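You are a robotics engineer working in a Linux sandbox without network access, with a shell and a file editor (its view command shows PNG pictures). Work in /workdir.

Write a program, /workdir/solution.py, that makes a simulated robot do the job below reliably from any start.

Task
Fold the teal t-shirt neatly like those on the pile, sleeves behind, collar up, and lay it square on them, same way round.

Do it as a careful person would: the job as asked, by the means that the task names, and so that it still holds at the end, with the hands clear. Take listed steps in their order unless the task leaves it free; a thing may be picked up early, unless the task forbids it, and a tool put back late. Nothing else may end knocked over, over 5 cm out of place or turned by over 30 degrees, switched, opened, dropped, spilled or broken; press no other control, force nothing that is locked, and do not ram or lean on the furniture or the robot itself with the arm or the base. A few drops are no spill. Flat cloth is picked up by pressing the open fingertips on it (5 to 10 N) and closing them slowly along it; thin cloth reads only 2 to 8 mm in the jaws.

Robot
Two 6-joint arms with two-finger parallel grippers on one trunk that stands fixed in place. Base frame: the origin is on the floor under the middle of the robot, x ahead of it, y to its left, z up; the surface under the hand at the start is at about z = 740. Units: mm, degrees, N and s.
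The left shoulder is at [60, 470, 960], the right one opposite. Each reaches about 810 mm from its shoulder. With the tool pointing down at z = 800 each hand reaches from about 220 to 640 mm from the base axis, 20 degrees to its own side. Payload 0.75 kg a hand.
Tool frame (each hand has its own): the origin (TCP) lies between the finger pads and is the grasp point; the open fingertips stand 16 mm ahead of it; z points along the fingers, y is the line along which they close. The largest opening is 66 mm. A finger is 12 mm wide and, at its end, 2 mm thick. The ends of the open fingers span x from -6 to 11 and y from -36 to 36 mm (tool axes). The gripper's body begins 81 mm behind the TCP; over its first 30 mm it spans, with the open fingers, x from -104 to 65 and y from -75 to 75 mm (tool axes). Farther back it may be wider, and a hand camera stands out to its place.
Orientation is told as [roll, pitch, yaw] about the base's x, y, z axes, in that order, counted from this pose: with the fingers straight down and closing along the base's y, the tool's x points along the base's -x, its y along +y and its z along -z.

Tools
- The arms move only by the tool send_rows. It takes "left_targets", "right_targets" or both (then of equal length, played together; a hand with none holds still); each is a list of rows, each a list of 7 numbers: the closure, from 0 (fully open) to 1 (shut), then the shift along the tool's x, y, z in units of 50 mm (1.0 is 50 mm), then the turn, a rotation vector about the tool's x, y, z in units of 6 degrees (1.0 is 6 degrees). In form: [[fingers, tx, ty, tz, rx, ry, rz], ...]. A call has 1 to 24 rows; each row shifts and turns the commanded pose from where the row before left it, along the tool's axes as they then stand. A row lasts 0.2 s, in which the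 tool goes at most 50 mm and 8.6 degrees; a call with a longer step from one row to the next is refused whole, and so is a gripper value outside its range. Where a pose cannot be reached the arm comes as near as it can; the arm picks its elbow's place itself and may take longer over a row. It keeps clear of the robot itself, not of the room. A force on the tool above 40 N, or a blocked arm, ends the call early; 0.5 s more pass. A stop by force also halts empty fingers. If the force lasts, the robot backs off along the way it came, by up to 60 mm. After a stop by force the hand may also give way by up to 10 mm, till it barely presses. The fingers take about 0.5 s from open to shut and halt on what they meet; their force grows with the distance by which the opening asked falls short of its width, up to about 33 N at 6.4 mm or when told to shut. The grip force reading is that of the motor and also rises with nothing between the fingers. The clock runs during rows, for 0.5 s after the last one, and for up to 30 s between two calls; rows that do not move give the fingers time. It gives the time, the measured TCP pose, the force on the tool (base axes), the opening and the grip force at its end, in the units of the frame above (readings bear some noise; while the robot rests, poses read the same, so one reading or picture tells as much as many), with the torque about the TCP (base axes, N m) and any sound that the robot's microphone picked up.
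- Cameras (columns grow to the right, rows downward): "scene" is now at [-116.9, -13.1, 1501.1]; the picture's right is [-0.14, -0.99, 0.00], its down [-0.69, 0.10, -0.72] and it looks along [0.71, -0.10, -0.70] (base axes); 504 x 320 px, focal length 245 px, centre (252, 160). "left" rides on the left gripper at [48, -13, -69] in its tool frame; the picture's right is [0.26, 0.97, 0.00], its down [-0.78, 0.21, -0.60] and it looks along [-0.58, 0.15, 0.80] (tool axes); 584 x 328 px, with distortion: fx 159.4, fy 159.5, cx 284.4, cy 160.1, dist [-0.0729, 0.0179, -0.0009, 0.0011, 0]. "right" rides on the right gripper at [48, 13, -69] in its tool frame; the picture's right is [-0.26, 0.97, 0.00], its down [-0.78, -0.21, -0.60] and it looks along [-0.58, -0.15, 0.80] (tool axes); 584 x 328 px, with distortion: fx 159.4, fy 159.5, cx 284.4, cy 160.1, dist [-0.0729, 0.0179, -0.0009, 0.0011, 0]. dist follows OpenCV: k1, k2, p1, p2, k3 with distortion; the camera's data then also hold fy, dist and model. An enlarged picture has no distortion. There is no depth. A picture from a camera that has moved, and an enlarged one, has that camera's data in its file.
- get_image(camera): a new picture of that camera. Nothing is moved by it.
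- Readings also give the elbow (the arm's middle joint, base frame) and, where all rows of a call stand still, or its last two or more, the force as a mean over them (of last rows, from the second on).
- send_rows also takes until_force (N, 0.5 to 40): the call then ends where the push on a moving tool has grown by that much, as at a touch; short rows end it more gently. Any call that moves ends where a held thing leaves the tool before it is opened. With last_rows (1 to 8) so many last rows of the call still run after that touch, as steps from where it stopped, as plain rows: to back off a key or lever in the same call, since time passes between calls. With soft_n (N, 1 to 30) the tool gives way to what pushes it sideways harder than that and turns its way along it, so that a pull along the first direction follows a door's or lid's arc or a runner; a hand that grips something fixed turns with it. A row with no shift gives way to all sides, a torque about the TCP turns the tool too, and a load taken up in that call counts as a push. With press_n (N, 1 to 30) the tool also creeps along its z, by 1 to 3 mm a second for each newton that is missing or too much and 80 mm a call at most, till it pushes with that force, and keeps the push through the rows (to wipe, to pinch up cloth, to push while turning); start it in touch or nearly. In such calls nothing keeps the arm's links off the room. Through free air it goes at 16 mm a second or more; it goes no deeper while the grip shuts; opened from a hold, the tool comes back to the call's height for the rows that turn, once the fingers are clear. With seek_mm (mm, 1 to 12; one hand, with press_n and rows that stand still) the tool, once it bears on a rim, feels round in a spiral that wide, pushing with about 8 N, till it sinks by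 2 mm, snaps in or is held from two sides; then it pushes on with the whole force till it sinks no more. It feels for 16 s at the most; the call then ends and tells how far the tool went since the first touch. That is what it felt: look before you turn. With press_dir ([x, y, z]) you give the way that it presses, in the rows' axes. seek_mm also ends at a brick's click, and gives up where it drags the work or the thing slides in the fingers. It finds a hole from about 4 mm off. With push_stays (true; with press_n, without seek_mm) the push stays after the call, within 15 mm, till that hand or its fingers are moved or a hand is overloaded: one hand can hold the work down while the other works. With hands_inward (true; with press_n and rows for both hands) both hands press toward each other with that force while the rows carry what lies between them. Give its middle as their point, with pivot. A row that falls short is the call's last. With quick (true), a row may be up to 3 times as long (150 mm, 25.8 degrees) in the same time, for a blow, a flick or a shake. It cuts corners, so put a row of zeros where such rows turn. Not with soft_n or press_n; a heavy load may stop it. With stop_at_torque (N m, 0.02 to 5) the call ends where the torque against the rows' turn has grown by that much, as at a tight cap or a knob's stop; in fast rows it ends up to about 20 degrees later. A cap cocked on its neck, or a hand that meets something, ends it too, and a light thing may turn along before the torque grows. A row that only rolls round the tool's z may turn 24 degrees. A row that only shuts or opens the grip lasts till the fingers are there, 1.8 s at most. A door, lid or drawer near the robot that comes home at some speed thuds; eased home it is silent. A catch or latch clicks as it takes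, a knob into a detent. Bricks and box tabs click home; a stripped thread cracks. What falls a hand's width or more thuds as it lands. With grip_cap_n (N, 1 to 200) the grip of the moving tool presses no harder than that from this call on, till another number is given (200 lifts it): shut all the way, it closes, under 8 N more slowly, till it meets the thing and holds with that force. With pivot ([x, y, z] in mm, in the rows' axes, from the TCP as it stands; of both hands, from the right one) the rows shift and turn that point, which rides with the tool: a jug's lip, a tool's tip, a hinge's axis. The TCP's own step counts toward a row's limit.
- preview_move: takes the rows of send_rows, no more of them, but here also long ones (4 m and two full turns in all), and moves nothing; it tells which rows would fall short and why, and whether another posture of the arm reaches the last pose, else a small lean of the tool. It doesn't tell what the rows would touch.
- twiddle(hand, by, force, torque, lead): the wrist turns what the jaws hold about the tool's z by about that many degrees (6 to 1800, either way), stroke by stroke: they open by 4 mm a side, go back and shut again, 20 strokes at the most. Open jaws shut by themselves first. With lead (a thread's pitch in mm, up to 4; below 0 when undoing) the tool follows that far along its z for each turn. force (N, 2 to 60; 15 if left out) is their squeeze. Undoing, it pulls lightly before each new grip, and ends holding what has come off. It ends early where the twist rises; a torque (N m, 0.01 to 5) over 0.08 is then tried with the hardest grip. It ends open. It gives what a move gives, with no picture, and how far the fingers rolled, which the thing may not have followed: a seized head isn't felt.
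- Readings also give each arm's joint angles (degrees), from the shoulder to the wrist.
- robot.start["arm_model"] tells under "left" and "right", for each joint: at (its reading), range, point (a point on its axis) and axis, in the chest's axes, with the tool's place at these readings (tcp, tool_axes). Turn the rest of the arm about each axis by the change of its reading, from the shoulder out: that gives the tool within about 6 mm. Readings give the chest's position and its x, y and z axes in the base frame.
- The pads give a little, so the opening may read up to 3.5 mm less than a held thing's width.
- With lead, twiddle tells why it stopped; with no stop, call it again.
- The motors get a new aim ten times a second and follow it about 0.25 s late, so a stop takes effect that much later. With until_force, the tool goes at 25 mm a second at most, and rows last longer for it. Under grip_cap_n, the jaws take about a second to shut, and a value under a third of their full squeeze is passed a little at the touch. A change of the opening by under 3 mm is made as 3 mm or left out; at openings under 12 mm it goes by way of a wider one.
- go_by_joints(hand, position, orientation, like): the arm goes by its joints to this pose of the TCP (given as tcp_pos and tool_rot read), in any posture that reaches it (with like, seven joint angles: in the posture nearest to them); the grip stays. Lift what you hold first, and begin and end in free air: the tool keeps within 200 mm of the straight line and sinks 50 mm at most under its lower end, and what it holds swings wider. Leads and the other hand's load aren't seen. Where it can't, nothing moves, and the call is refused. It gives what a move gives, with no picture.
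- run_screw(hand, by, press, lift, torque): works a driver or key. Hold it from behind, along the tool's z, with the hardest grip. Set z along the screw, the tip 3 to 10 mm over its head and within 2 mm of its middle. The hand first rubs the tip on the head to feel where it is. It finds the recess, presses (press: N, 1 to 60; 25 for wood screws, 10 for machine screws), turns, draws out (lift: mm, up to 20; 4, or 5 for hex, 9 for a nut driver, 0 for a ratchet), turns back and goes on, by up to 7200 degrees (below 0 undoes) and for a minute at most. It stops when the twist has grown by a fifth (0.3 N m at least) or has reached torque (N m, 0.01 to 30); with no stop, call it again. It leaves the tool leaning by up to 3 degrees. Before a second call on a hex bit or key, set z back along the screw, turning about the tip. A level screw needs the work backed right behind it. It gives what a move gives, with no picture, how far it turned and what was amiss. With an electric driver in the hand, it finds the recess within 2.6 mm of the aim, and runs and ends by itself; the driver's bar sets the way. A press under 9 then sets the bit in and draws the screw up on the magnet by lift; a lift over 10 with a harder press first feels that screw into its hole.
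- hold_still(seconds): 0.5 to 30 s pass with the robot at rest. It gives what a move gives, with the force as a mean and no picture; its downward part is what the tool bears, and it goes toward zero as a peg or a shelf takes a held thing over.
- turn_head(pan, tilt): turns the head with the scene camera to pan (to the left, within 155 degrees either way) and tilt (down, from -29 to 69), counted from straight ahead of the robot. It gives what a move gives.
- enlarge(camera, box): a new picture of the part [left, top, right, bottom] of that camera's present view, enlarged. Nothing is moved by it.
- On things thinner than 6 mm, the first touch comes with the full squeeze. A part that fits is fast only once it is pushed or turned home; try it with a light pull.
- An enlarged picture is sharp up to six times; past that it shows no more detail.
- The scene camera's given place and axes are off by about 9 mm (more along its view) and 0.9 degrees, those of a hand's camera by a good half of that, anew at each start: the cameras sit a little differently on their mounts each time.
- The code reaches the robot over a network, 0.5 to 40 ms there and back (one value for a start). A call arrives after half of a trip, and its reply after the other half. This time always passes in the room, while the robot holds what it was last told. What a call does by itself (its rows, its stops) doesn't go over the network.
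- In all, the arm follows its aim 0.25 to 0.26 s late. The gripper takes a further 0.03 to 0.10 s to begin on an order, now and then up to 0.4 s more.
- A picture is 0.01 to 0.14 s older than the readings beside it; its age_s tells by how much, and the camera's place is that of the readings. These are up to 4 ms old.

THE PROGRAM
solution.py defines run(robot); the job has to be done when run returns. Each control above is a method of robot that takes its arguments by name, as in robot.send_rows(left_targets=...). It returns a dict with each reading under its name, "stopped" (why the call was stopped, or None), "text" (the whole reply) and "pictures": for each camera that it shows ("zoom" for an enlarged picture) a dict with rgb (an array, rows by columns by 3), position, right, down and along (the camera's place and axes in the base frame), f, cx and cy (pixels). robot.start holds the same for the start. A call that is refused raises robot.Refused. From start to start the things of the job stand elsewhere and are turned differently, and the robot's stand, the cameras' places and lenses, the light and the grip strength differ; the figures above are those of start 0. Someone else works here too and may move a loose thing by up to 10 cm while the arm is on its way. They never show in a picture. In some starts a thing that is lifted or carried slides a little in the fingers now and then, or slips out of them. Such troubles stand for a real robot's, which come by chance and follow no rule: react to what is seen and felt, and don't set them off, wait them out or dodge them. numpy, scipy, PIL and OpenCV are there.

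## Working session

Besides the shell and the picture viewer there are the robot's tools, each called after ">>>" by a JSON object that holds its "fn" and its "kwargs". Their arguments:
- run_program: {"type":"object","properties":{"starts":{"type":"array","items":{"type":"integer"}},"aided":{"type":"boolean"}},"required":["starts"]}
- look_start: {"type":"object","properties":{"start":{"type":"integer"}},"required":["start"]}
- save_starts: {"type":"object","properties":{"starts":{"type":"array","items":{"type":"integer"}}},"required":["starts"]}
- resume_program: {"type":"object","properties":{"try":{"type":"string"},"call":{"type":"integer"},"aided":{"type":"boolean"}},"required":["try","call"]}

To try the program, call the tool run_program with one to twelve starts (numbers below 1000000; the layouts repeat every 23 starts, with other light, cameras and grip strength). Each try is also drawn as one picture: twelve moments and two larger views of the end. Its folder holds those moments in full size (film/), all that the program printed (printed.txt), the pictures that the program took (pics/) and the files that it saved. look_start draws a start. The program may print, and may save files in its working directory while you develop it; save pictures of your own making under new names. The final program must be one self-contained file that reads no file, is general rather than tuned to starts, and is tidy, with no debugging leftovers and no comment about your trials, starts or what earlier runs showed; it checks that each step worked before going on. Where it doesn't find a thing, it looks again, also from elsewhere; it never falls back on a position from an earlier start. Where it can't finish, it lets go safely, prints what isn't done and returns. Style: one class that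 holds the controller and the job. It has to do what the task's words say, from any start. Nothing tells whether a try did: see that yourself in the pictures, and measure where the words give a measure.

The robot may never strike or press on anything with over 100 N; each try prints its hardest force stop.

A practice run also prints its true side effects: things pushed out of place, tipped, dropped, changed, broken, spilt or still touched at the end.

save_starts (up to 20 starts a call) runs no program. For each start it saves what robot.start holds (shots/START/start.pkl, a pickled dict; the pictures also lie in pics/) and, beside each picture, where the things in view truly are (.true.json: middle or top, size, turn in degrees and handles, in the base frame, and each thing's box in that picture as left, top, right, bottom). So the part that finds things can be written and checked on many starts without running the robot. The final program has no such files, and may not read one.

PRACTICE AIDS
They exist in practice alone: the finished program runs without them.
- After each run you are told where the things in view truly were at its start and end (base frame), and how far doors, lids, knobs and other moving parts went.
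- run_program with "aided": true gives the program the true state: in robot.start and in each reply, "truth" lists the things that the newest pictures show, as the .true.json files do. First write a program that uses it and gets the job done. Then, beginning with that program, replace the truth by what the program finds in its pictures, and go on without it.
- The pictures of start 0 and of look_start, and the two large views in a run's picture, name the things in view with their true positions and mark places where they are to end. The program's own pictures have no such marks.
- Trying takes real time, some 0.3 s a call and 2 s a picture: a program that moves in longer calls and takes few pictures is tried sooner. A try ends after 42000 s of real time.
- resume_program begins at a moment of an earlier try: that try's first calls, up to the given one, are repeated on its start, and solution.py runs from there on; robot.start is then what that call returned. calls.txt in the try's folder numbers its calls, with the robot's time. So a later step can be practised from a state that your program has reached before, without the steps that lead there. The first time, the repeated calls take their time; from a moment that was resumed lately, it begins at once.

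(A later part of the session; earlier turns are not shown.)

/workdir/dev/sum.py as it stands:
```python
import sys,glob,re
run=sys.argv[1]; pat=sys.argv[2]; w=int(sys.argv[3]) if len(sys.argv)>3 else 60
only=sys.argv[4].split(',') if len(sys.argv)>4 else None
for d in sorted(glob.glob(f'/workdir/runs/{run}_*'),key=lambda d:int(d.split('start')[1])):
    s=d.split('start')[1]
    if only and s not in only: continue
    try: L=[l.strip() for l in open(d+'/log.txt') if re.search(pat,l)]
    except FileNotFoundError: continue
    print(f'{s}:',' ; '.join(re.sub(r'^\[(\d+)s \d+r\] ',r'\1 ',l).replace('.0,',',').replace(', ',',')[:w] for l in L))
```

```bash
cd /workdir; ls runs | tail -30; python3 dev/sum.py 035 'test|inhold|faults' 260 | head -150
```

```text
033_start3
033_start4
033_start5
033_start6
033_start8
033_start9
034_start0
034_start1
034_start10
034_start13
034_start15
034_start16
034_start3
034_start4
034_start5
034_start6
034_start8
034_start9
035_start0
035_start1
035_start10
035_start13
035_start15
035_start16
035_start3
035_start4
035_start5
035_start6
035_start8
035_start9
0: 138 test 0/0 [0.6,0.0] ; 154 inhold [[-21,12.3],[7,-4.2]] 22.899999618530273 ; 154 test 14/0 [0.6,0.0] ; 167 inhold [[2.5,11.7],[3.8,-3.6]] 21.799999237060547 ; 167 test 8/-8 [0.6,0.0] ; 180 inhold [[8.2,13.3],[14.6,-3.4]] 19.899999618530273 ; 180 test 8/0 [0.6,0.0] ; 192 inhold [[-2.3,9.9],[3.8,-3.4]] 22.600000381469727 ; 201 faults [227.3,187.3] edges [[-2.4,8.1],[-0.2,8.4]] fill 88.2 out 12.7 wr 18.700000762939453 print 4176 [-22.3,-0.6] []
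1: 144 test 0/0 [0.6,0.0] ; 160 inhold [[8.6,13.4],[7.5,-1.6]] 16.5 ; 160 test 14/0 [0.6,0.0] ; 173 inhold [[10.3,4.1],[8.6,-1.4]] 16.100000381469727 ; 173 test 8/-8 [0.6,0.0] ; 186 inhold [[11,11.9],[16.4,-1.2]] 19.0 ; 186 test 8/0 [0.6,0.0] ; 199 inhold [[8.5,15.8],[8.3,0.0]] 17.5 ; 208 faults [221.3,182.9] edges [[9.5,12.9],[1.4,7.5]] fill 89.4 out 4.4 wr 13.899999618530273 print 4199 [-18.6,-0.8] []
3: 141 test 0/0 [0.7,0.0] ; 157 inhold [[4.3,0.4],[-3.5,-11.4]] 16.399999618530273 ; 157 test 14/0 [0.7,0.0] ; 170 inhold [[7.3,6.4],[0.4,-6.5]] 15.699999809265137 ; 170 test 8/-8 [0.7,0.0] ; 182 inhold [[7.4,6.4],[1.2,-11.4]] 15.800000190734863 ; 182 test 8/0 [0.7,0.0] ; 195 inhold [[-3.7,-0.6],[-6.5,-11.4]] 15.899999618530273 ; 204 faults [233.7,194.9] edges [[-3.8,-3.5],[-3.6,8.1]] fill 85.1 out 10.9 wr 12.899999618530273 print 4444 [-26.6,0.0] []
4: 138 test 0/0 [0.3,0.0] ; 158 inhold [[2.4,-14.6],[6.8,-10.8]] 17.799999237060547 ; 158 test 14/0 [0.3,0.0] ; 177 inhold [[1.8,-32.5],[16.2,-10.9]] 19.200000762939453 ; 177 test 8/-8 [0.3,0.0] ; 193 inhold [[-0.1,-2.0],[10.8,-13.3]] 19.600000381469727 ; 193 test 8/0 [0.3,0.0] ; 213 inhold [[-0.9,-3.7],[6.6,-14.9]] 14.699999809265137 ; 221 faults [224.5,188.0] edges [[3.1,-6.7],[1.8,-7.4]] fill 87.6 out 9.0 wr 20.799999237060547 print 4296 [-20.1,8.0] []
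5: 146 test 0/0 [0.7,0.0] ; 163 inhold [[-9.1,-2.8],[14.5,-2.6]] 16.5 ; 163 test 14/0 [0.7,0.0] ; 178 inhold [[-18.9,0.9],[10.7,-1.4]] 17.5 ; 178 test 8/-8 [0.7,0.0] ; 193 inhold [[-2.4,-4.0],[4.5,-5.2]] 17.700000762939453 ; 193 test 8/0 [0.7,0.0] ; 208 inhold [[-11.7,-5.3],[6.3,-5.2]] 21.700000762939453 ; 216 faults [246.4,191.3] edges [[-11.9,-6.3],[5.5,-3.2]] fill 83.9 out 21.2 wr 18.600000381469727 print 4499 [-25.9,10.5] ['a part sticks out']
6: 146 test 0/0 [0.6,0.0] ; 162 inhold [[-18.7,1.5],[-0.2,-7.1]] 27.100000381469727 ; 162 test 14/0 [0.6,0.0] ; 175 inhold [[-7.4,-2.5],[4.8,-4.3]] 19.799999237060547 ; 175 test 8/-8 [0.6,0.0] ; 188 inhold [[-5.1,-1.4],[0.7,-7.0]] 16.899999618530273 ; 188 test 8/0 [0.6,0.0] ; 200 inhold [[-5,-10.7],[-2.5,-7.4]] 18.700000762939453 ; 214 faults [225.8,201.2] edges [[0.2,-11.1],[-2.6,0.9]] fill 85.5 out 11.9 wr 16.299999237060547 print 3695 [-17,12.9] []
8: 141 test 0/0 [0,0.0] ; 161 inhold [[-26.5,-10.5],[-4.1,7.9]] 20.0 ; 161 test 14/0 [0,0.0] ; 177 inhold [[-20.9,-19.6],[-1.3,5.8]] 19.700000762939453 ; 177 test 8/-8 [0,0.0] ; 194 inhold [[-9,-14.1],[-3.3,5.2]] 24.399999618530273 ; 194 test 8/0 [0,0.0] ; 209 inhold [[-22.2,-12.9],[-2,5.0]] 26.200000762939453 ; 217 faults [233.6,195.6] edges [[-22,-12.4],[-15.6,4.7]] fill 86.7 out 5.8 wr 27.399999618530273 print 4233 [-17.7,11.3] ['its edges are off those of the pile','it is wrinkled']
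9: 138 test 0/0 [-0.8,0.0] ; 155 inhold [[3.8,18.0],[0.3,-0.9]] 21.200000762939453 ; 155 test 14/0 [-0.8,0.0] ; 167 inhold [[4.5,14.3],[-4,-1.0]] 27.399999618530273 ; 167 test 8/-8 [-0.8,0.0] ; 179 inhold [[10.3,20.2],[18,1.1]] 28.399999618530273 ; 179 test 8/0 [-0.8,0.0] ; 190 inhold [[-7.6,13.4],[-1.7,1.1]] 23.299999237060547 ; 199 faults [234.4,187.1] edges [[-7.5,12.3],[-1.7,10.4]] fill 84.2 out 19.2 wr 22.700000762939453 print 4573 [-17.4,-1.0] ['a part sticks out','it is wrinkled']
10: 159 test 0/0 [0.9,0.0] ; 176 inhold [[-5.2,9.8],[2.8,-10.9]] 31.799999237060547 ; 176 test 14/0 [0.9,0.0] ; 190 inhold [[-3.8,16.5],[7,-13.6]] 39.099998474121094 ; 190 test 8/-8 [0.9,0.0] ; 203 inhold [[-7.6,17.6],[10.1,-13.2]] 34.79999923706055 ; 203 test 8/0 [0.9,0.0] ; 217 inhold [[-5.7,16.9],[7.3,-13.9]] 21.5 ; 226 faults [229.5,172.3] edges [[-2.4,14.0],[0.1,-1.1]] fill 87.9 out 2.7 wr 28.700000762939453 print 4026 [-24.7,3.8] ['it is wrinkled']
13: 151 test 0/0 [-0.2,0.0] ; 172 inhold [[-2,-9.4],[2.5,0.9]] 21.5 ; 172 test 14/0 [-0.2,0.0] ; 188 inhold [[4.6,-8.8],[3.2,1.5]] 23.600000381469727 ; 188 test 8/-8 [-0.2,0.0] ; 205 inhold [[5.5,2.8],[-5.1,3.6]] 21.200000762939453 ; 205 test 8/0 [-0.2,0.0] ; 223 inhold [[-1.6,4.5],[-0.3,4.4]] 21.399999618530273 ; 232 faults [232.4,183.6] edges [[-2.4,3.1],[1.2,-1.2]] fill 86.9 out 3.8 wr 20.299999237060547 print 3514 [-22.3,6.5] []
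15: 143 test 0/0 [-0.6,0.0] ; 159 inhold [[-1.4,16.5],[13.1,-1.5]] 25.700000762939453 ; 159 test 14/0 [-0.6,0.0] ; 171 inhold [[-0.7,14.4],[16.7,-0.5]] 29.200000762939453 ; 171 test 8/-8 [-0.6,0.0] ; 183 inhold [[-0.6,15.4],[21,1.5]] 22.899999618530273 ; 183 test 8/0 [-0.6,0.0] ; 195 inhold [[-0.6,19.5],[15,-1.5]] 28.0 ; 204 faults [241,178.7] edges [[0.4,16.1],[15.4,3.9]] fill 84.0 out 8.5 wr 23.200000762939453 print 4081 [-22.6,-8.8] ['it is wrinkled']
16: 162 test 0/0 [0.6,0.0] ; 177 inhold [[3.4,11.1],[-5.9,-3.2]] 24.299999237060547 ; 177 test 14/0 [0.6,0.0] ; 189 inhold [[8.5,18.1],[21.4,-4.3]] 24.799999237060547 ; 189 test 8/-8 [0.6,0.0] ; 201 inhold [[10.5,13.6],[17.2,-3.7]] 30.100000381469727 ; 201 test 8/0 [0.6,0.0] ; 213 inhold [[-32.6,22.4],[16.7,-4.4]] 29.200000762939453 ; 222 faults [276.3,170.2] edges [[-32.5,21.0],[16.6,2.8]] fill 85.2 out 4.2 wr 30.700000762939453 print 3598 [-6.3,6.6] ['its size is not that of the pile','its edges are off those of the pile','it is wrinkled']
```

```bash
cd /workdir; python3 dev/sum.py 033 'test|inhold|faults' 260 | head -120; python3 dev/sum.py 034 'test|inhold|faults' 260 | head -120
```

```text
0: 143 test lay [0.8,0.0] ; 157 inhold [[-24.2,10.0],[6.8,-2.1]] 16.799999237060547 ; 157 test lay [7.7,-3.1] ; 170 inhold [[-20.9,8.8],[10.4,-4.4]] 20.5 ; 170 test lay [11.9,-4.9] ; 183 inhold [[-10,8.4],[11.2,-7.2]] 18.100000381469727 ; 196 faults [247.8,182.3] edges [[-10.3,7.5],[10.4,2.0]] fill 82.7 out 23.9 wr 17.299999237060547 print 4581 [-16,7.1] ['it is not square','a part sticks out']
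1: 137 test lay [1.4,0.0] ; 153 inhold [[10,8.2],[14.6,-5.1]] 14.5 ; 163 faults [236.6,189.5] edges [[9.5,6.7],[13.7,11.7]] fill 85.2 out 6.3 wr 15.800000190734863 print 4410 [-29.6,4.1] []
3: 141 test lay [0.2,0.0] ; 157 inhold [[1.4,5.4],[-1.5,-8.6]] 14.399999618530273 ; 171 faults [231.3,182.0] edges [[7.3,5.0],[1.5,6.7]] fill 88.1 out 11.6 wr 14.800000190734863 print 4440 [-21.6,-2.8] []
4: 138 test lay [1.3,0.0] ; 159 inhold [[21.9,3.6],[33.5,-1.6]] 18.200000762939453 ; 159 test lay [-14.7,-0.8] ; 179 inhold [[2.7,-5.1],[16.6,-5.2]] 17.600000381469727 ; 187 faults [228.3,198.3] edges [[1.1,-11.5],[1.7,4.0]] fill 86.6 out 3.2 wr 15.300000190734863 print 3826 [-25.3,12.4] []
5: 148 test lay [0.6,0.0] ; 165 inhold [[-24.7,-2.5],[2.9,1.2]] 17.100000381469727 ; 165 test lay [9.3,0.5] ; 180 inhold [[-8.4,-2.5],[8.7,-2.7]] 18.0 ; 188 faults [238.3,195.5] edges [[-7.8,-3.4],[5.5,1.1]] fill 83.6 out 20.2 wr 18.799999237060547 print 4260 [-18.9,6.4] ['a part sticks out']
6: 143 test lay [1.2,0.0] ; 159 inhold [[0.6,-4.3],[6.4,-7.7]] 17.5 ; 168 faults [230.3,201.2] edges [[0.8,-4.8],[3.3,7.5]] fill 86.3 out 8.2 wr 16.700000762939453 print 4458 [-22.3,6.0] []
8: 143 test lay [0.5,0.0] ; 162 inhold [[-21.4,-7.2],[7,-0.2]] 20.700000762939453 ; 162 test lay [6.3,3.0] ; 178 inhold [[-24.4,-8.7],[0.6,-0.4]] 19.799999237060547 ; 178 test lay [15.8,6.6] ; 196 inhold [[-10.7,-4.4],[23.6,0.8]] 25.100000381469727 ; 208 faults [244.8,198.7] edges [[-12.1,-5.5],[3.5,4.4]] fill 80.4 out 28.4 wr 23.0 print 4045 [3.9,19.5] ['it is not square','a part sticks out','it is wrinkled','its front is not in the middle on top']
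9: 169 test lay [0.1,0.0] ; 185 inhold [[-6.6,14.3],[10.6,1.2]] 31.700000762939453 ; 185 test lay [-1.5,-6.2] ; 197 inhold [[-8.6,9.9],[-1.8,-6.7]] 29.700000762939453 ; 197 test lay [2.7,-7.4] ; 210 inhold [[-3.7,4.2],[-1.5,-7.8]] 26.299999237060547 ; 218 faults [230.9,186.3] edges [[-3.7,3.1],[-2.7,1.2]] fill 85.7 out 20.5 wr 22.5 print 4208 [-20.5,-3.9] ['a part sticks out']
10: 
13: 151 test lay [0.8,0.0] ; 168 inhold [[1.3,-8.0],[1.4,4.5]] 17.5 ; 181 faults [215.5,203.7] edges [[1.3,-8.7],[-12,8.7]] fill 89.8 out 3.8 wr 18.299999237060547 print 3906 [-25.9,1.3] []
15: 141 test lay [0.8,0.0] ; 156 inhold [[1.7,13.3],[5.4,-1.9]] 21.799999237060547 ; 170 faults [224,183.6] edges [[5.5,10.5],[0.3,5.3]] fill 91.3 out 1.8 wr 20.100000381469727 print 4681 [-26,0.6] []
16: 143 test lay [0.5,0.0] ; 160 inhold [[4.3,5.8],[6.3,-3.9]] 18.399999618530273 ; 174 faults [230.3,188.4] edges [[4.2,3.4],[10.9,7.4]] fill 91.0 out 2.1 wr 16.0 print 4268 [-31.2,4.9] []
0: 141 test 0/0 [0.7,0.0] ; 156 inhold [[-7.4,7.7],[-1.4,-3.6]] 16.600000381469727 ; 156 test 14/0 [0.7,0.0] ; 168 inhold [[8.5,6.9],[6.9,-2.6]] 19.399999618530273 ; 168 test 0/-16 [0.7,0.0] ; 180 inhold [[0.8,10.9],[3.4,-3.3]] 18.799999237060547 ; 180 test 26/0 [0.7,0.0] ; 193 inhold [[7.9,10.1],[12.2,-2.8]] 19.399999618530273 ; 193 test 0/0 [0.7,0.0] ; 205 inhold [[-20.2,8.0],[0.5,-3.4]] 16.399999618530273 ; 205 test 10/-10 [0.7,0.0] ; 218 inhold [[-9,11.2],[10,-2.2]] 22.399999618530273 ; 227 faults [238.7,183.5] edges [[-9,8.6],[0.7,3.4]] fill 84.3 out 22.3 wr 17.399999618530273 print 4116 [-21.3,0.9] ['a part sticks out']
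1: 140 test 0/0 [0.2,0.0] ; 157 inhold [[1.7,10.1],[14.4,-1.8]] 20.399999618530273 ; 157 test 14/0 [0.2,0.0] ; 169 inhold [[8.5,17.6],[25.7,-0.5]] 24.299999237060547 ; 169 test 0/-16 [0.2,0.0] ; 182 inhold [[5,12.1],[21.8,0.5]] 20.0 ; 182 test 26/0 [0.2,0.0] ; 194 inhold [[4.6,10.1],[36.2,2.2]] 24.700000762939453 ; 194 test 0/0 [0.2,0.0] ; 207 inhold [[-10.6,7.0],[12.6,0.9]] 22.899999618530273 ; 207 test 10/-10 [0.2,0.0] ; 219 inhold [[2.7,20.0],[23.1,-0.5]] 25.200000762939453 ; 233 faults [246,180.4] edges [[2.9,17.9],[18.7,11.5]] fill 84.6 out 2.0 wr 16.600000381469727 print 4315 [-28,0.0] []
3: 141 test 0/0 [1.3,0.0] ; 157 inhold [[2,6.0],[0,-11.0]] 18.899999618530273 ; 157 test 14/0 [1.3,0.0] ; 170 inhold [[6,9.0],[11,-10.0]] 15.0 ; 170 test 0/-16 [1.3,0.0] ; 182 inhold [[3,3.0],[4,-12.0]] 13.800000190734863 ; 182 test 26/0 [1.3,0.0] ; 194 inhold [[3,11.0],[21,-11.0]] 20.0 ; 194 test 0/0 [1.3,0.0] ; 207 inhold [[-6,-6.0],[-9,-11.0]] 14.5 ; 207 test 10/-10 [1.3,0.0] ; 219 inhold [[2,7.0],[11,-12.0]] 18.200000762939453 ; 228 faults [225.6,187.5] edges [[6,3.0],[1,5.0]] fill 88.9 out 4.7 wr 17.100000381469727 print 4490 [-15.9,1.3] []
4: 137 test 0/0 [0.5,0.0]
5: 152 test 0/0 [-0.3,0.0] ; 168 inhold [[-26.3,-1.4],[4.3,2.0]] 19.5 ; 168 test 14/0 [-0.3,0.0] ; 185 inhold [[-21.5,-2.6],[6.3,1.4]] 18.299999237060547 ; 185 test 0/-16 [-0.3,0.0] ; 200 inhold [[-25.8,2.5],[3.7,1.2]] 17.100000381469727 ; 200 test 26/0 [-0.3,0.0] ; 217 inhold [[4.5,-30.2],[26,7.7]] 29.399999618530273 ; 217 test 0/0 [-0.3,0.0] ; 232 inhold [[-25.1,-30.0],[24,11.1]] 31.200000762939453 ; 232 test 10/-10 [-0.3,0.0] ; 248 inhold [[-3.7,-33.0],[12.1,8.1]] 24.600000381469727 ; 256 faults [242.4,232.6] edges [[-5.5,-33.4],[13.5,7.1]] fill 77.0 out 21.3 wr 21.0 print 3358 [-21.8,21.4] ['its size is not that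 of the pile','its edges are off those of the pile','it is not square','a part sticks out','its front is not in the middle on top'
6: 142 test 0/0 [0.1,0.0] ; 159 inhold [[-16.1,-2.1],[-4.7,-5.1]] 19.5 ; 159 test 14/0 [0.1,0.0] ; 173 inhold [[-4.2,-2.5],[-3.3,-4.7]] 19.100000381469727 ; 173 test 0/-16 [0.1,0.0] ; 186 inhold [[-5.6,1.0],[-2.2,-7.6]] 17.200000762939453 ; 186 test 26/0 [0.1,0.0] ; 201 inhold [[-6,3.9],[16.9,-7.4]] 17.899999618530273 ; 201 test 0/0 [0.1,0.0] ; 214 inhold [[-11.7,-4.3],[-10.2,-8.4]] 18.100000381469727 ; 214 test 10/-10 [0.1,0.0] ; 228 inhold [[-8.3,0.8],[-2.1,-8.4]] 15.899999618530273 ; 236 faults [231.4,192.7] edges [[-9.5,-0.6],[-7.9,9.2]] fill 89.3 out 6.7 wr 15.399999618530273 print 4419 [-16.9,5.4] []
8: 140 test 0/0 [0.2,0.0] ; 159 inhold [[-21.6,-9.2],[-12.6,1.9]] 28.899999618530273 ; 159 test 14/0 [0.2,0.0] ; 177 inhold [[-10,-7.5],[-3.3,-3.6]] 25.200000762939453 ; 177 test 0/-16 [0.2,0.0] ; 193 inhold [[-27.3,-9.5],[-14,-3.8]] 21.700000762939453 ; 193 test 26/0 [0.2,0.0] ; 209 inhold [[-17.4,-47.9],[170.3,-129.0]] 40.70000076293945 ; 209 test 0/0 [0.2,0.0]
9: 139 test 0/0 [1.1,0.0] ; 154 inhold [[2.7,21.8],[5.2,0.3]] 24.299999237060547 ; 154 test 14/0 [1.1,0.0] ; 167 inhold [[7.3,18.8],[11.3,0.4]] 23.100000381469727 ; 167 test 0/-16 [1.1,0.0] ; 179 inhold [[9.7,23.6],[8.3,1.4]] 29.299999237060547 ; 179 test 26/0 [1.1,0.0] ; 191 inhold [[15.4,28.7],[20.4,2.4]] 30.899999618530273 ; 191 test 0/0 [1.1,0.0] ; 203 inhold [[-1.8,21.6],[-1.8,2.3]] 28.299999237060547 ; 203 test 10/-10 [1.1,0.0] ; 215 inhold [[9.4,26.2],[6.4,0.4]] 24.299999237060547 ; 225 faults [225,176.0] edges [[9.2,22.6],[5.4,11.4]] fill 88.8 out 1.0 wr 23.600000381469727 print 3924 [-25.8,-0.4] ['its edges are off those of the pile','it is wrinkled']
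10: 156 test 0/0 [0.9,0.0] ; 172 inhold [[-4.5,9.4],[2,-7.6]] 27.700000762939453 ; 172 test 14/0 [0.9,0.0] ; 185 inhold [[-4.6,17.6],[19.3,-7.0]] 29.0 ; 185 test 0/-16 [0.9,0.0] ; 199 inhold [[-5,12.3],[1.8,-7.6]] 24.299999237060547 ; 199 test 26/0 [0.9,0.0] ; 214 inhold [[-4.8,16.6],[14.3,-7.6]] 26.399999618530273 ; 214 test 0/0 [0.9,0.0] ; 226 inhold [[-23.3,8.0],[-5.5,-10.0]] 24.700000762939453 ; 226 test 10/-10 [0.9,0.0] ; 241 inhold [[-19.2,18.2],[2.7,-13.8]] 23.100000381469727 ; 249 faults [244,171.2] edges [[-17.3,14.7],[-1.6,-2.4]] fill 83.5 out 17.0 wr 31.0 print 4280 [-10.2,3.3] ['a part sticks out','it is wrinkled']
13: 137 test 0/0 [0.6,0.0] ; 157 inhold [[-7.6,2.7],[7.5,0.4]] 28.700000762939453 ; 157 test 14/0 [0.6,0.0]
15: 
16: 140 test 0/0 [0.3,0.0] ; 157 inhold [[7.9,5.7],[-5.6,-3.5]] 17.0 ; 157 test 14/0 [0.3,0.0] ; 170 inhold [[21.8,10.1],[10.1,-1.9]] 18.799999237060547 ; 170 test 0/-16 [0.3,0.0] ; 182 inhold [[17.4,1.7],[6.2,-3.5]] 20.299999237060547 ; 182 test 26/0 [0.3,0.0] ; 195 inhold [[-33.5,36.3],[33.2,-4.2]] 60.5 ; 195 test 0/0 [0.3,0.0] ; 207 inhold [[-34.6,23.3],[28.6,-3.4]] 29.0 ; 207 test 10/-10 [0.3,0.0] ; 220 inhold [[-32.8,24.1],[31.6,12.0]] 52.20000076293945 ; 234 faults [296.8,178.4] edges [[-32.9,21.2],[25,41.0]] fill 73.8 out 28.2 wr 57.900001525878906 print 3263 [-16.8,-24.3] ['its size is not that of the pile','its edges are off those of the pile','it is not square','a part sticks out','it is wrinkled','its fro
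```

```bash
cd /workdir; cat dev/pz.py; python3 dev/pz.py 033 034 035 | cut -c1-220
```

```text
import re,ast,sys,glob,numpy as np
for d in sorted(sum((glob.glob(f'/workdir/runs/{r}_*') for r in sys.argv[1:]),[]),key=lambda d:(int(d.split('start')[1]),d)):
    L=open(d+'/log.txt').read().split('\n'); cur=None; full=False
    for l in L:
        if '] faults' in l: full=True
        m=re.search(r'\] push (\[.*?\]) (\[.*?\]) (\S+) (\S+)',l)
        if m: cur=[f"{d[14:]:12s} {'3' if full else '2'} h{float(m[3]):4.0f} {str(np.round(ast.literal_eval(m[1])).astype(int).tolist()):12s}"]; hd=np.radians(float(m[3]))
        elif cur and ('] pressed' in l or '] pushing' in l):
            p,e,F=[np.array(ast.literal_eval(v)) for v in re.findall(r'(\[[-\d, ]+\])',l[l.index('| r'):])]
            cur.append(f'{p[2]}({-(F[0]*np.cos(hd)+F[1]*np.sin(hd)):.0f},{F[2]})')
        elif cur and 'STOP' in l: cur.append('STOP')
        elif cur and '] pushed' in l: print(*cur); cur=None
033_start0   2 h  90 [307, -447]  744(4,12) 749(1,-2) 748(2,0) 747(2,2) 747(1,1)
033_start0   3 h 247 [391, -116]  742(-1,8) 744(5,2) 744(3,-1) 744(3,-2) 744(3,-1)
034_start0   2 h  90 [308, -447]  744(3,10) 749(1,-2) 748(1,0) 747(2,1) 747(2,0)
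035_start0   2 h  90 [309, -449]  743(4,13) 748(0,-1) 747(1,1) 747(3,1) 747(2,1)
035_start0   3 h 248 [387, -117]  743(-3,6) 745(5,-1) 746(4,-2) 748(4,-1) 748(4,-2)
033_start1   2 h  76 [295, -357]  749(-1,1) 754(6,8) 758(2,1) 758(1,2)
033_start1   3 h 261 [379, -105]  743(-1,8) 744(4,-1) 745(3,-1) 744(4,-2)
034_start1   2 h  77 [300, -359]  749(-0,2) STOP 747(-3,-1) 754(4,3) 755(3,3)
035_start1   2 h  77 [300, -359]  746(5,12) 756(1,0) 757(4,5) 757(4,4)
035_start1   3 h 263 [385, -102]  743(-7,5) 743(4,-2) 744(5,-1) 744(4,-2)
033_start3   2 h 111 [405, -370]  743(0,12) 747(1,-2) 745(2,-2) 745(0,-2)
033_start3   3 h 272 [361, -63]   746(-10,6) 746(5,-1) 748(4,-3) 748(4,-1)
034_start3   2 h 111 [405, -370]  743(0,11) 746(1,-2) 744(-0,-2) 744(0,-2)
035_start3   2 h 111 [405, -370]  743(0,11) 747(1,-2) 745(-0,-1) 745(0,-1)
035_start3   3 h 272 [361, -63]   745(-10,8) 745(5,-1) 747(3,-2) 747(2,-1)
033_start4   2 h  69 [372, -383]  744(6,14) 752(3,2) 748(3,1) 748(3,1)
033_start4   3 h 224 [550, -136]  744(-2,6) 743(4,0) 741(5,3) 741(1,0)
034_start4   2 h  69 [372, -382]  744(7,14) 751(2,1) 748(2,2) 748(3,1)
034_start4   2 h 223 [551, -137]  743(-3,7) 741(8,3) 749(8,4) 750(7,5)
035_start4   2 h  69 [372, -383]  744(6,14) 751(3,1) 748(2,1) 748(3,1)
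035_start4   3 h 224 [549, -136]  744(0,10) 742(1,-1) 741(5,2) 741(3,0)
033_start5   2 h  90 [325, -504]  742(3,12) 747(1,-2) 745(1,-1) 746(1,0) 745(2,2) 745(0,1)
033_start5   3 h 234 [455, -140]  741(-5,6) 745(6,0) 745(4,0) 745(4,-3) 746(3,-1) 746(3,-2)
034_start5   2 h  90 [325, -504]  742(4,15) 748(2,-2) 745(1,-2) 748(3,4) 750(2,1) 750(3,1)
035_start5   2 h  90 [325, -504]  742(3,14) 748(1,-2) 745(1,-2) 748(2,0) 747(2,0) 747(2,2)
035_start5   3 h 235 [458, -144]  741(-3,7) 745(3,0) 745(4,1) 745(3,-1) 745(3,-2) 745(3,-1)
033_start6   2 h 108 [444, -485]  743(2,6) 746(3,-2) 745(3,-3) 743(0,-2) 745(1,1) 744(0,1)
033_start6   3 h 257 [439, -77]   746(-5,4) 743(6,1) 743(4,-1) 744(4,-2) 744(2,-2) 744(2,-3)
034_start6   2 h 108 [432, -488]  743(1,10) 748(2,-2) 747(2,-2) 746(0,0) 747(1,2) 747(0,1)
035_start6   2 h 108 [433, -488]  743(-0,8) 747(2,-2) 747(3,-2) 746(2,-1) 747(1,1) 747(1,2)
035_start6   3 h 247 [463, -93]   745(-10,5) 752(9,3) 757(4,-1) 764(2,-1) 765(3,-2) 765(2,-2)
035_start6   3 h 214 [580, -334]  744(-10,5) 747(3,0) 743(4,-1)
035_start6   3 h  34 [316, -425]  745(4,12) 748(1,2) 748(2,1)
033_start8   2 h  79 [378, -467]  741(3,9) 745(1,-2) 746(1,1) 743(1,1) 743(3,2)
033_start8   3 h 234 [529, -133]  744(-5,5) 750(0,1) 745(5,2) 745(3,0) 745(3,1)
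034_start8   2 h  78 [378, -466]  742(2,9) 745(2,-2) 747(1,2) 745(2,2) 745(2,2)
034_start8   2 h 238 [542, -122]  747(1,10) 744(4,-1) 745(6,3) 746(3,1) 746(3,1) 746(4,-1)
035_start8   2 h  79 [373, -465]  742(3,8) 744(1,-2) 743(2,0) 743(1,2) 743(4,4) 743(3,3)
035_start8   3 h 230 [532, -121]  743(2,7) 746(-2,0) 745(5,1) 745(4,2) 745(3,2)
033_start9   2 h  97 [389, -338]  738(3,10) 739(-1,-1) 741(2,1) 741(2,2)
033_start9   3 h 271 [380, -56]   742(-6,5) 747(5,1) 748(3,2) 748(3,1)
034_start9   2 h  98 [389, -337]  738(5,12) 740(1,-2) 742(1,1) 742(3,1)
035_start9   2 h  98 [390, -337]  738(5,13) 740(0,-1) 741(1,1) 741(2,1)
035_start9   3 h 272 [378, -54]   742(-3,5) 748(4,1) 748(3,2) 748(4,2)
034_start10  2 h 166 [635, -358]  747(1,8) 753(4,3) 755(4,2) 755(3,1)
035_start10  2 h 165 [634, -359]  747(-2,8) 747(7,2) 751(5,2) 751(5,0)
035_start10  3 h -31 [319, -178]  743(1,8) 744(1,-1) 745(-0,0) 745(3,1) 745(3,2)
035_start10  3 h  64 [520, -424]  743(4,8) 747(3,2) 747(3,1)
033_start13  2 h  63 [383, -416]  743(5,13) 750(1,0) 748(3,1) 746(3,1) 746(2,1)
033_start13  2 h 133 [598, -326]  746(-7,6) 742(3,2) 742(4,0)
033_start13  3 h 227 [520, -112]  743(-4,7) 749(1,1) 742(5,1) 742(4,1) 742(4,1)
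034_start13  2 h  65 [382, -419]  743(4,12) 747(0,0) 747(3,1) 746(3,1) 746(3,1)
034_start13  2 h 236 [544, -111]  747(2,9) 751(-6,2) 749(4,-2) 743(6,-2) 746(-3,0)
034_start13  2 h 174 [590, -371]  744(-9,4) 743(5,-1) 742(6,-2)
035_start13  2 h  64 [382, -419]  743(6,11) 748(1,0) 748(3,2) 747(3,0) 747(3,0)
035_start13  2 h 132 [595, -331]  746(-7,6) 746(3,0) 742(4,-2)
035_start13  3 h 225 [518, -112]  743(-6,6) 741(7,0) 742(4,1) 743(4,0) 742(5,2)
033_start15  2 h 119 [423, -380]  745(1,6) 749(1,-1) 747(1,-2) 746(0,-2) 746(1,-2)
033_start15  3 h 273 [339, -53]   743(-1,6) 744(5,-3) 746(4,-3) 746(4,-1) 745(3,-2)
035_start15  2 h 119 [427, -381]  745(2,7) 748(1,-2) 746(0,-2) 745(0,-1) 745(1,1)
035_start15  3 h 273 [339, -51]   743(-0,7) 742(6,-2) 744(4,-2) 746(4,-2) 745(3,-1)
033_start16  2 h 118 [395, -424]  745(2,6) 748(3,-2) 747(2,-3) 748(-0,-2) 748(1,-2)
033_start16  3 h 278 [296, -70]   741(1,2) 741(4,-1) 743(4,-2) 744(4,-1) 744(3,-2)
033_start16  3 h 214 [492, -236]  742(-2,6) 741(5,4) 742(6,3)
034_start16  2 h 117 [394, -423]  745(2,6) 749(2,-1) 749(2,-2) 746(1,1) 747(1,-1)
035_start16  2 h 117 [394, -424]  745(-0,5) 748(2,-2) 747(1,-1) 747(2,-1) 749(-0,0)
035_start16  2 h  94 [289, -252]  745(3,8) 752(2,1) 752(2,1)
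035_start16  3 h 266 [313, -20]   744(-11,7) 740(4,0) 741(4,-2) 742(3,-1) 742(2,-2) 742(3,-2)
```

```bash
cd /workdir; grep -n "push\|near\|pressed" runs/035_start6/log.txt | tail -22 | cut -c1-220
```

```text
70:[132s 1567r] pressed | l [497, 182, 747] err [-2, 5, 2] F [-3, 3, 11] w 61.6 g 1 | r [477, 33, 745] err [0, -6, 2] F [-5, -5, 7] w 61.6 g 0
116:[221s 3935r] push [462.8, -93.0] [375.0, -302.6] 247.0 288.8 [443.3, -386.6] 18.8
117:[226s 3941r] near | l [298, 637, 1029] err [-2, -3, -5] F [-1, -1, -1] w 28.1 g 0 | r [478, -59, 745] err [-4, -6, -5] F [-9, -10, 9] w 65.9 g 0
118:[227s 3942r] pressed | l [298, 638, 1029] err [-2, -2, -5] F [0, 0, -1] w 28.1 g 0 | r [478, -58, 745] err [-4, -4, 2] F [-6, -8, 5] w 65.9 g 0
119:[229s 3989r] pushing | l [298, 638, 1029] err [-2, -2, -5] F [-1, -1, -1] w 28.1 g 0 | r [424, -136, 752] err [-4, 5, 8] F [5, 8, 3] w 65.9 g 0
120:[231s 4050r] pushing | l [299, 638, 1029] err [-1, -2, -5] F [0, -1, -1] w 28.1 g 0 | r [390, -207, 757] err [-7, 10, 5] F [2, 4, -1] w 65.9 g 0
121:[233s 4110r] pushing | l [299, 638, 1029] err [-1, -2, -5] F [0, -2, 0] w 28.1 g 0 | r [379, -282, 764] err [-6, 11, 7] F [1, 2, -1] w 65.9 g 0
122:[234s 4141r] pushing | l [299, 638, 1029] err [-1, -2, -5] F [0, -2, -1] w 28.1 g 0 | r [377, -308, 765] err [-6, 10, 0] F [2, 2, -2] w 65.9 g 0
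123:[235s 4163r] pushing | l [299, 638, 1029] err [-1, -2, -5] F [0, -1, 0] w 28.1 g 0 | r [377, -308, 765] err [-6, 9, 0] F [1, 2, -2] w 65.9 g 0
124:[235s 4163r] pushed | l [299, 638, 1029] err [-1, -2, -5] F [0, -1, 0] w 28.1 g 0 | r [377, -308, 765] err [-6, 9, 0] F [1, 2, -2] w 65.9 g 0
127:[240s 4193r] push [580.2, -334.1] [562.3, -359.6] 214.4 208.4 [439.0, -387.1] 28.4
128:[245s 4198r] near | l [299, 638, 1029] err [-1, -2, -5] F [0, 0, 0] w 28.1 g 0 | r [611, -314, 744] err [-7, -5, -5] F [-11, -4, 8] w 65.9 g 0
129:[246s 4200r] pressed | l [299, 638, 1029] err [-1, -2, -5] F [-1, -1, -1] w 28.1 g 0 | r [612, -314, 744] err [-6, -4, 2] F [-9, -4, 5] w 65.9 g 0
130:[247s 4232r] pushing | l [299, 638, 1030] err [-1, -2, -4] F [-1, 0, 0] w 28.1 g 0 | r [562, -356, 747] err [-2, 2, 3] F [4, 0, 0] w 65.9 g 0
131:[248s 4255r] pushing | l [299, 639, 1030] err [-1, -1, -4] F [-1, -1, -1] w 28.1 g 0 | r [556, -359, 743] err [-4, 5, -4] F [4, 1, -1] w 65.9 g 0
132:[248s 4255r] pushed | l [299, 639, 1030] err [-1, -1, -4] F [-1, -1, -1] w 28.1 g 0 | r [556, -359, 743] err [-4, 5, -4] F [4, 1, -1] w 65.9 g 0
135:[253s 4265r] push [315.5, -424.9] [326.3, -410.1] 33.5 30.2 [448.6, -378.7] 30.2
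136:[256s 4268r] near | l [299, 638, 1029] err [-1, -2, -5] F [-1, 0, 0] w 28.1 g 0 | r [283, -446, 750] err [-1, -2, 0] F [1, -1, 1] w 65.9 g 0
137:[259s 4271r] pressed | l [299, 639, 1029] err [-1, -1, -5] F [0, 0, 0] w 28.1 g 0 | r [283, -446, 745] err [-2, -3, 2] F [-3, -2, 12] w 65.9 g 0
138:[260s 4296r] pushing | l [299, 639, 1029] err [-1, -1, -5] F [0, -1, 0] w 28.1 g 0 | r [324, -410, 748] err [-8, -5, 3] F [-1, 0, 2] w 65.9 g 0
139:[261s 4316r] pushing | l [299, 639, 1029] err [-1, -1, -5] F [0, 0, 0] w 28.1 g 0 | r [329, -408, 748] err [-10, -5, 0] F [-2, -1, 1] w 65.9 g 0
140:[261s 4316r] pushed | l [299, 639, 1029] err [-1, -1, -5] F [0, 0, 0] w 28.1 g 0 | r [329, -408, 748] err [-10, -5, 0] F [-2, -1, 1] w 65.9 g 0
```

```bash
cd /workdir; grep -h "table" runs/035_start*/log.txt | cut -c1-200; grep -n "push\|near\|pressed\|pile\|STOP" runs/034_start1/log.txt | sed -n 10,26p | cut -c1-260; grep -n "push\|near\|pressed\|pile\|STOP" runs/035_start1/log.txt | sed -n 10,22p | cut -c1-260
```

```text
[6s 9r] table 222.0 872.0 -525.0 569.0 [198.0, 194.0, 183.0]
[6s 10r] table 222.0 846.0 -553.0 569.0 [225.0, 214.0, 197.0]
[6s 9r] table 267.0 900.0 -519.0 601.0 [158.0, 157.0, 151.0]
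[6s 8r] table 240.0 846.0 -565.0 537.0 [194.0, 185.0, 169.0]
[6s 9r] table 222.0 844.0 -565.0 551.0 [191.0, 184.0, 173.0]
[6s 7r] table 222.0 828.0 -595.0 516.0 [222.0, 206.0, 195.0]
[6s 6r] table 226.0 847.0 -584.0 535.0 [199.0, 199.0, 189.0]
[6s 10r] table 235.0 851.0 -557.0 563.0 [209.0, 201.0, 183.0]
[6s 10r] table 222.0 805.0 -558.0 535.0 [201.0, 192.0, 181.0]
[6s 10r] table 222.0 841.0 -583.0 541.0 [193.0, 191.0, 189.0]
[6s 9r] table 222.0 804.0 -578.0 522.0 [159.0, 157.0, 151.0]
[6s 9r] table 232.0 891.0 -537.0 574.0 [171.0, 159.0, 147.0]
40:[85s 630r] pressed | l [462, 199, 742] err [-3, 4, 2] F [-3, 3, 9] w 45.6 g 0 | r [454, -85, 743] err [-6, -3, 2] F [-4, -5, 9] w 46.2 g 0
44:[92s 726r] STOP stopped in row 2 (right hand): the force on the tool changed by as much as was asked; the commanded pose now l []
49:[103s 873r] STOP  ['left hand out of reach, approached as far as the arm can: row 4 (row 4: joint 6 at its end (1 is at the shoulder); short by 6.0 mm and 2.0 degrees)']
53:[108s 879r] pile [321.3, -270.2] -13.1 [220.4, 178.2] None None
54:[108s 880r] push [300.5, -359.3] [316.4, -291.1] 76.9 76.9 [339.5, -192.3] -13.1
55:[113s 883r] near | l [301, 639, 1028] err [1, -1, -6] F [2, 1, 0] w 27.9 g 0 | r [291, -396, 753] err [0, -1, 1] F [0, 0, 2] w 66.0 g 0
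56:[114s 884r] pressed | l [301, 639, 1028] err [1, -1, -6] F [2, 1, 0] w 27.9 g 0 | r [292, -396, 749] err [1, -2, 2] F [1, 0, 2] w 66.0 g 0
57:[116s 885r] STOP stopped in row 5 (right hand): the force on the tool passed its limit at 42 N (the readings are from after the []
58:[116s 885r] pushing | l [301, 639, 1028] err [1, -1, -6] F [1, 0, -1] w 27.9 g 0 | r [297, -371, 747] err [0, 0, 0] F [3, 2, -1] w 65.7 g 0
59:[118s 888r] pushing | l [301, 639, 1028] err [1, -1, -6] F [1, 0, 1] w 27.9 g 0 | r [315, -300, 754] err [-2, -13, 8] F [-3, -3, 3] w 66.0 g 0
60:[118s 889r] pushing | l [301, 639, 1028] err [1, -1, -6] F [0, 0, 1] w 27.9 g 0 | r [317, -286, 755] err [-3, -13, 0] F [-2, -3, 3] w 66.0 g 0
61:[118s 889r] pushed | l [301, 639, 1028] err [1, -1, -6] F [0, 0, 1] w 27.9 g 0 | r [317, -286, 755] err [-3, -13, 0] F [-2, -3, 3] w 66.0 g 0
62:[123s 895r] pile [337.2, -188.9] -7.0 [221.2, 178.5] None None
66:[123s 897r] pile [337.3, -188.8] -7.1 [220.9, 178.4] None None
68:[129s 911r] near | l [498, 185, 743] err [-5, 6, -8] F [-2, 1, 1] w 62.0 g 0 | r [473, 22, 749] err [1, -6, -2] F [-6, -5, 7] w 62.0 g 1
69:[131s 930r] pressed | l [501, 182, 741] err [-1, 5, 2] F [-4, 3, 11] w 61.7 g 0 | r [474, 24, 749] err [2, -5, 2] F [-6, -5, 10] w 62.0 g 0
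75:[140s 1096r] pile [337.1, -187.8] -8.1 [219.8, 179.2] {'centre': [339.0, -188.0, 771.0], 'yaw': -99.0} {'centre': [348.0, -200.0, 750.0], 'yaw': -101.0}
40:[89s 1178r] pressed | l [468, 195, 742] err [-3, 5, 2] F [-4, 4, 10] w 45.6 g 0 | r [461, -85, 743] err [-4, -2, 2] F [-5, -5, 10] w 45.9 g 0
44:[95s 1327r] STOP stopped in row 2 (left hand): the force on the tool changed by as much as was asked; the commanded pose now li []
49:[106s 1524r] STOP  ['left hand out of reach, approached as far as the arm can: row 4 (row 4: joint 6 at its end (1 is at the shoulder); short by 6.0 mm and 2.0 degrees)']
53:[111s 1533r] pile [321.2, -270.1] -13.2 [220.5, 178.3] None None
54:[111s 1534r] push [300.3, -359.1] [316.3, -291.0] 76.8 76.8 [339.6, -192.2] -13.2
55:[116s 1538r] near | l [300, 640, 1028] err [0, 0, -6] F [1, 1, 1] w 28.2 g 0 | r [291, -397, 753] err [1, -2, 1] F [1, 0, 1] w 66.0 g 0
56:[119s 1540r] pressed | l [300, 639, 1028] err [0, -1, -6] F [2, 2, 0] w 28.2 g 0 | r [291, -396, 746] err [0, -2, 2] F [-3, -4, 12] w 65.1 g 0
57:[121s 1544r] pushing | l [300, 639, 1028] err [0, -1, -6] F [2, 1, 0] w 28.2 g 0 | r [306, -313, 756] err [-6, -10, 10] F [-2, -1, 0] w 66.0 g 0
58:[122s 1546r] pushing | l [300, 639, 1028] err [0, -1, -6] F [1, 1, 0] w 28.2 g 0 | r [317, -288, 757] err [-6, -12, 1] F [-3, -3, 5] w 66.0 g 1
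59:[122s 1547r] pushing | l [300, 639, 1028] err [0, -1, -6] F [1, 0, 1] w 28.2 g 0 | r [318, -286, 757] err [-6, -12, 0] F [-3, -3, 4] w 66.0 g 0
60:[122s 1547r] pushed | l [300, 639, 1028] err [0, -1, -6] F [1, 0, 1] w 28.2 g 0 | r [318, -286, 757] err [-6, -12, 0] F [-3, -3, 4] w 66.0 g 0
61:[127s 1554r] pile [346.2, -189.8] -5.9 [220.6, 178.4] None None
65:[127s 1558r] pile [346.2, -189.8] -5.9 [220.6, 178.4] None None
```

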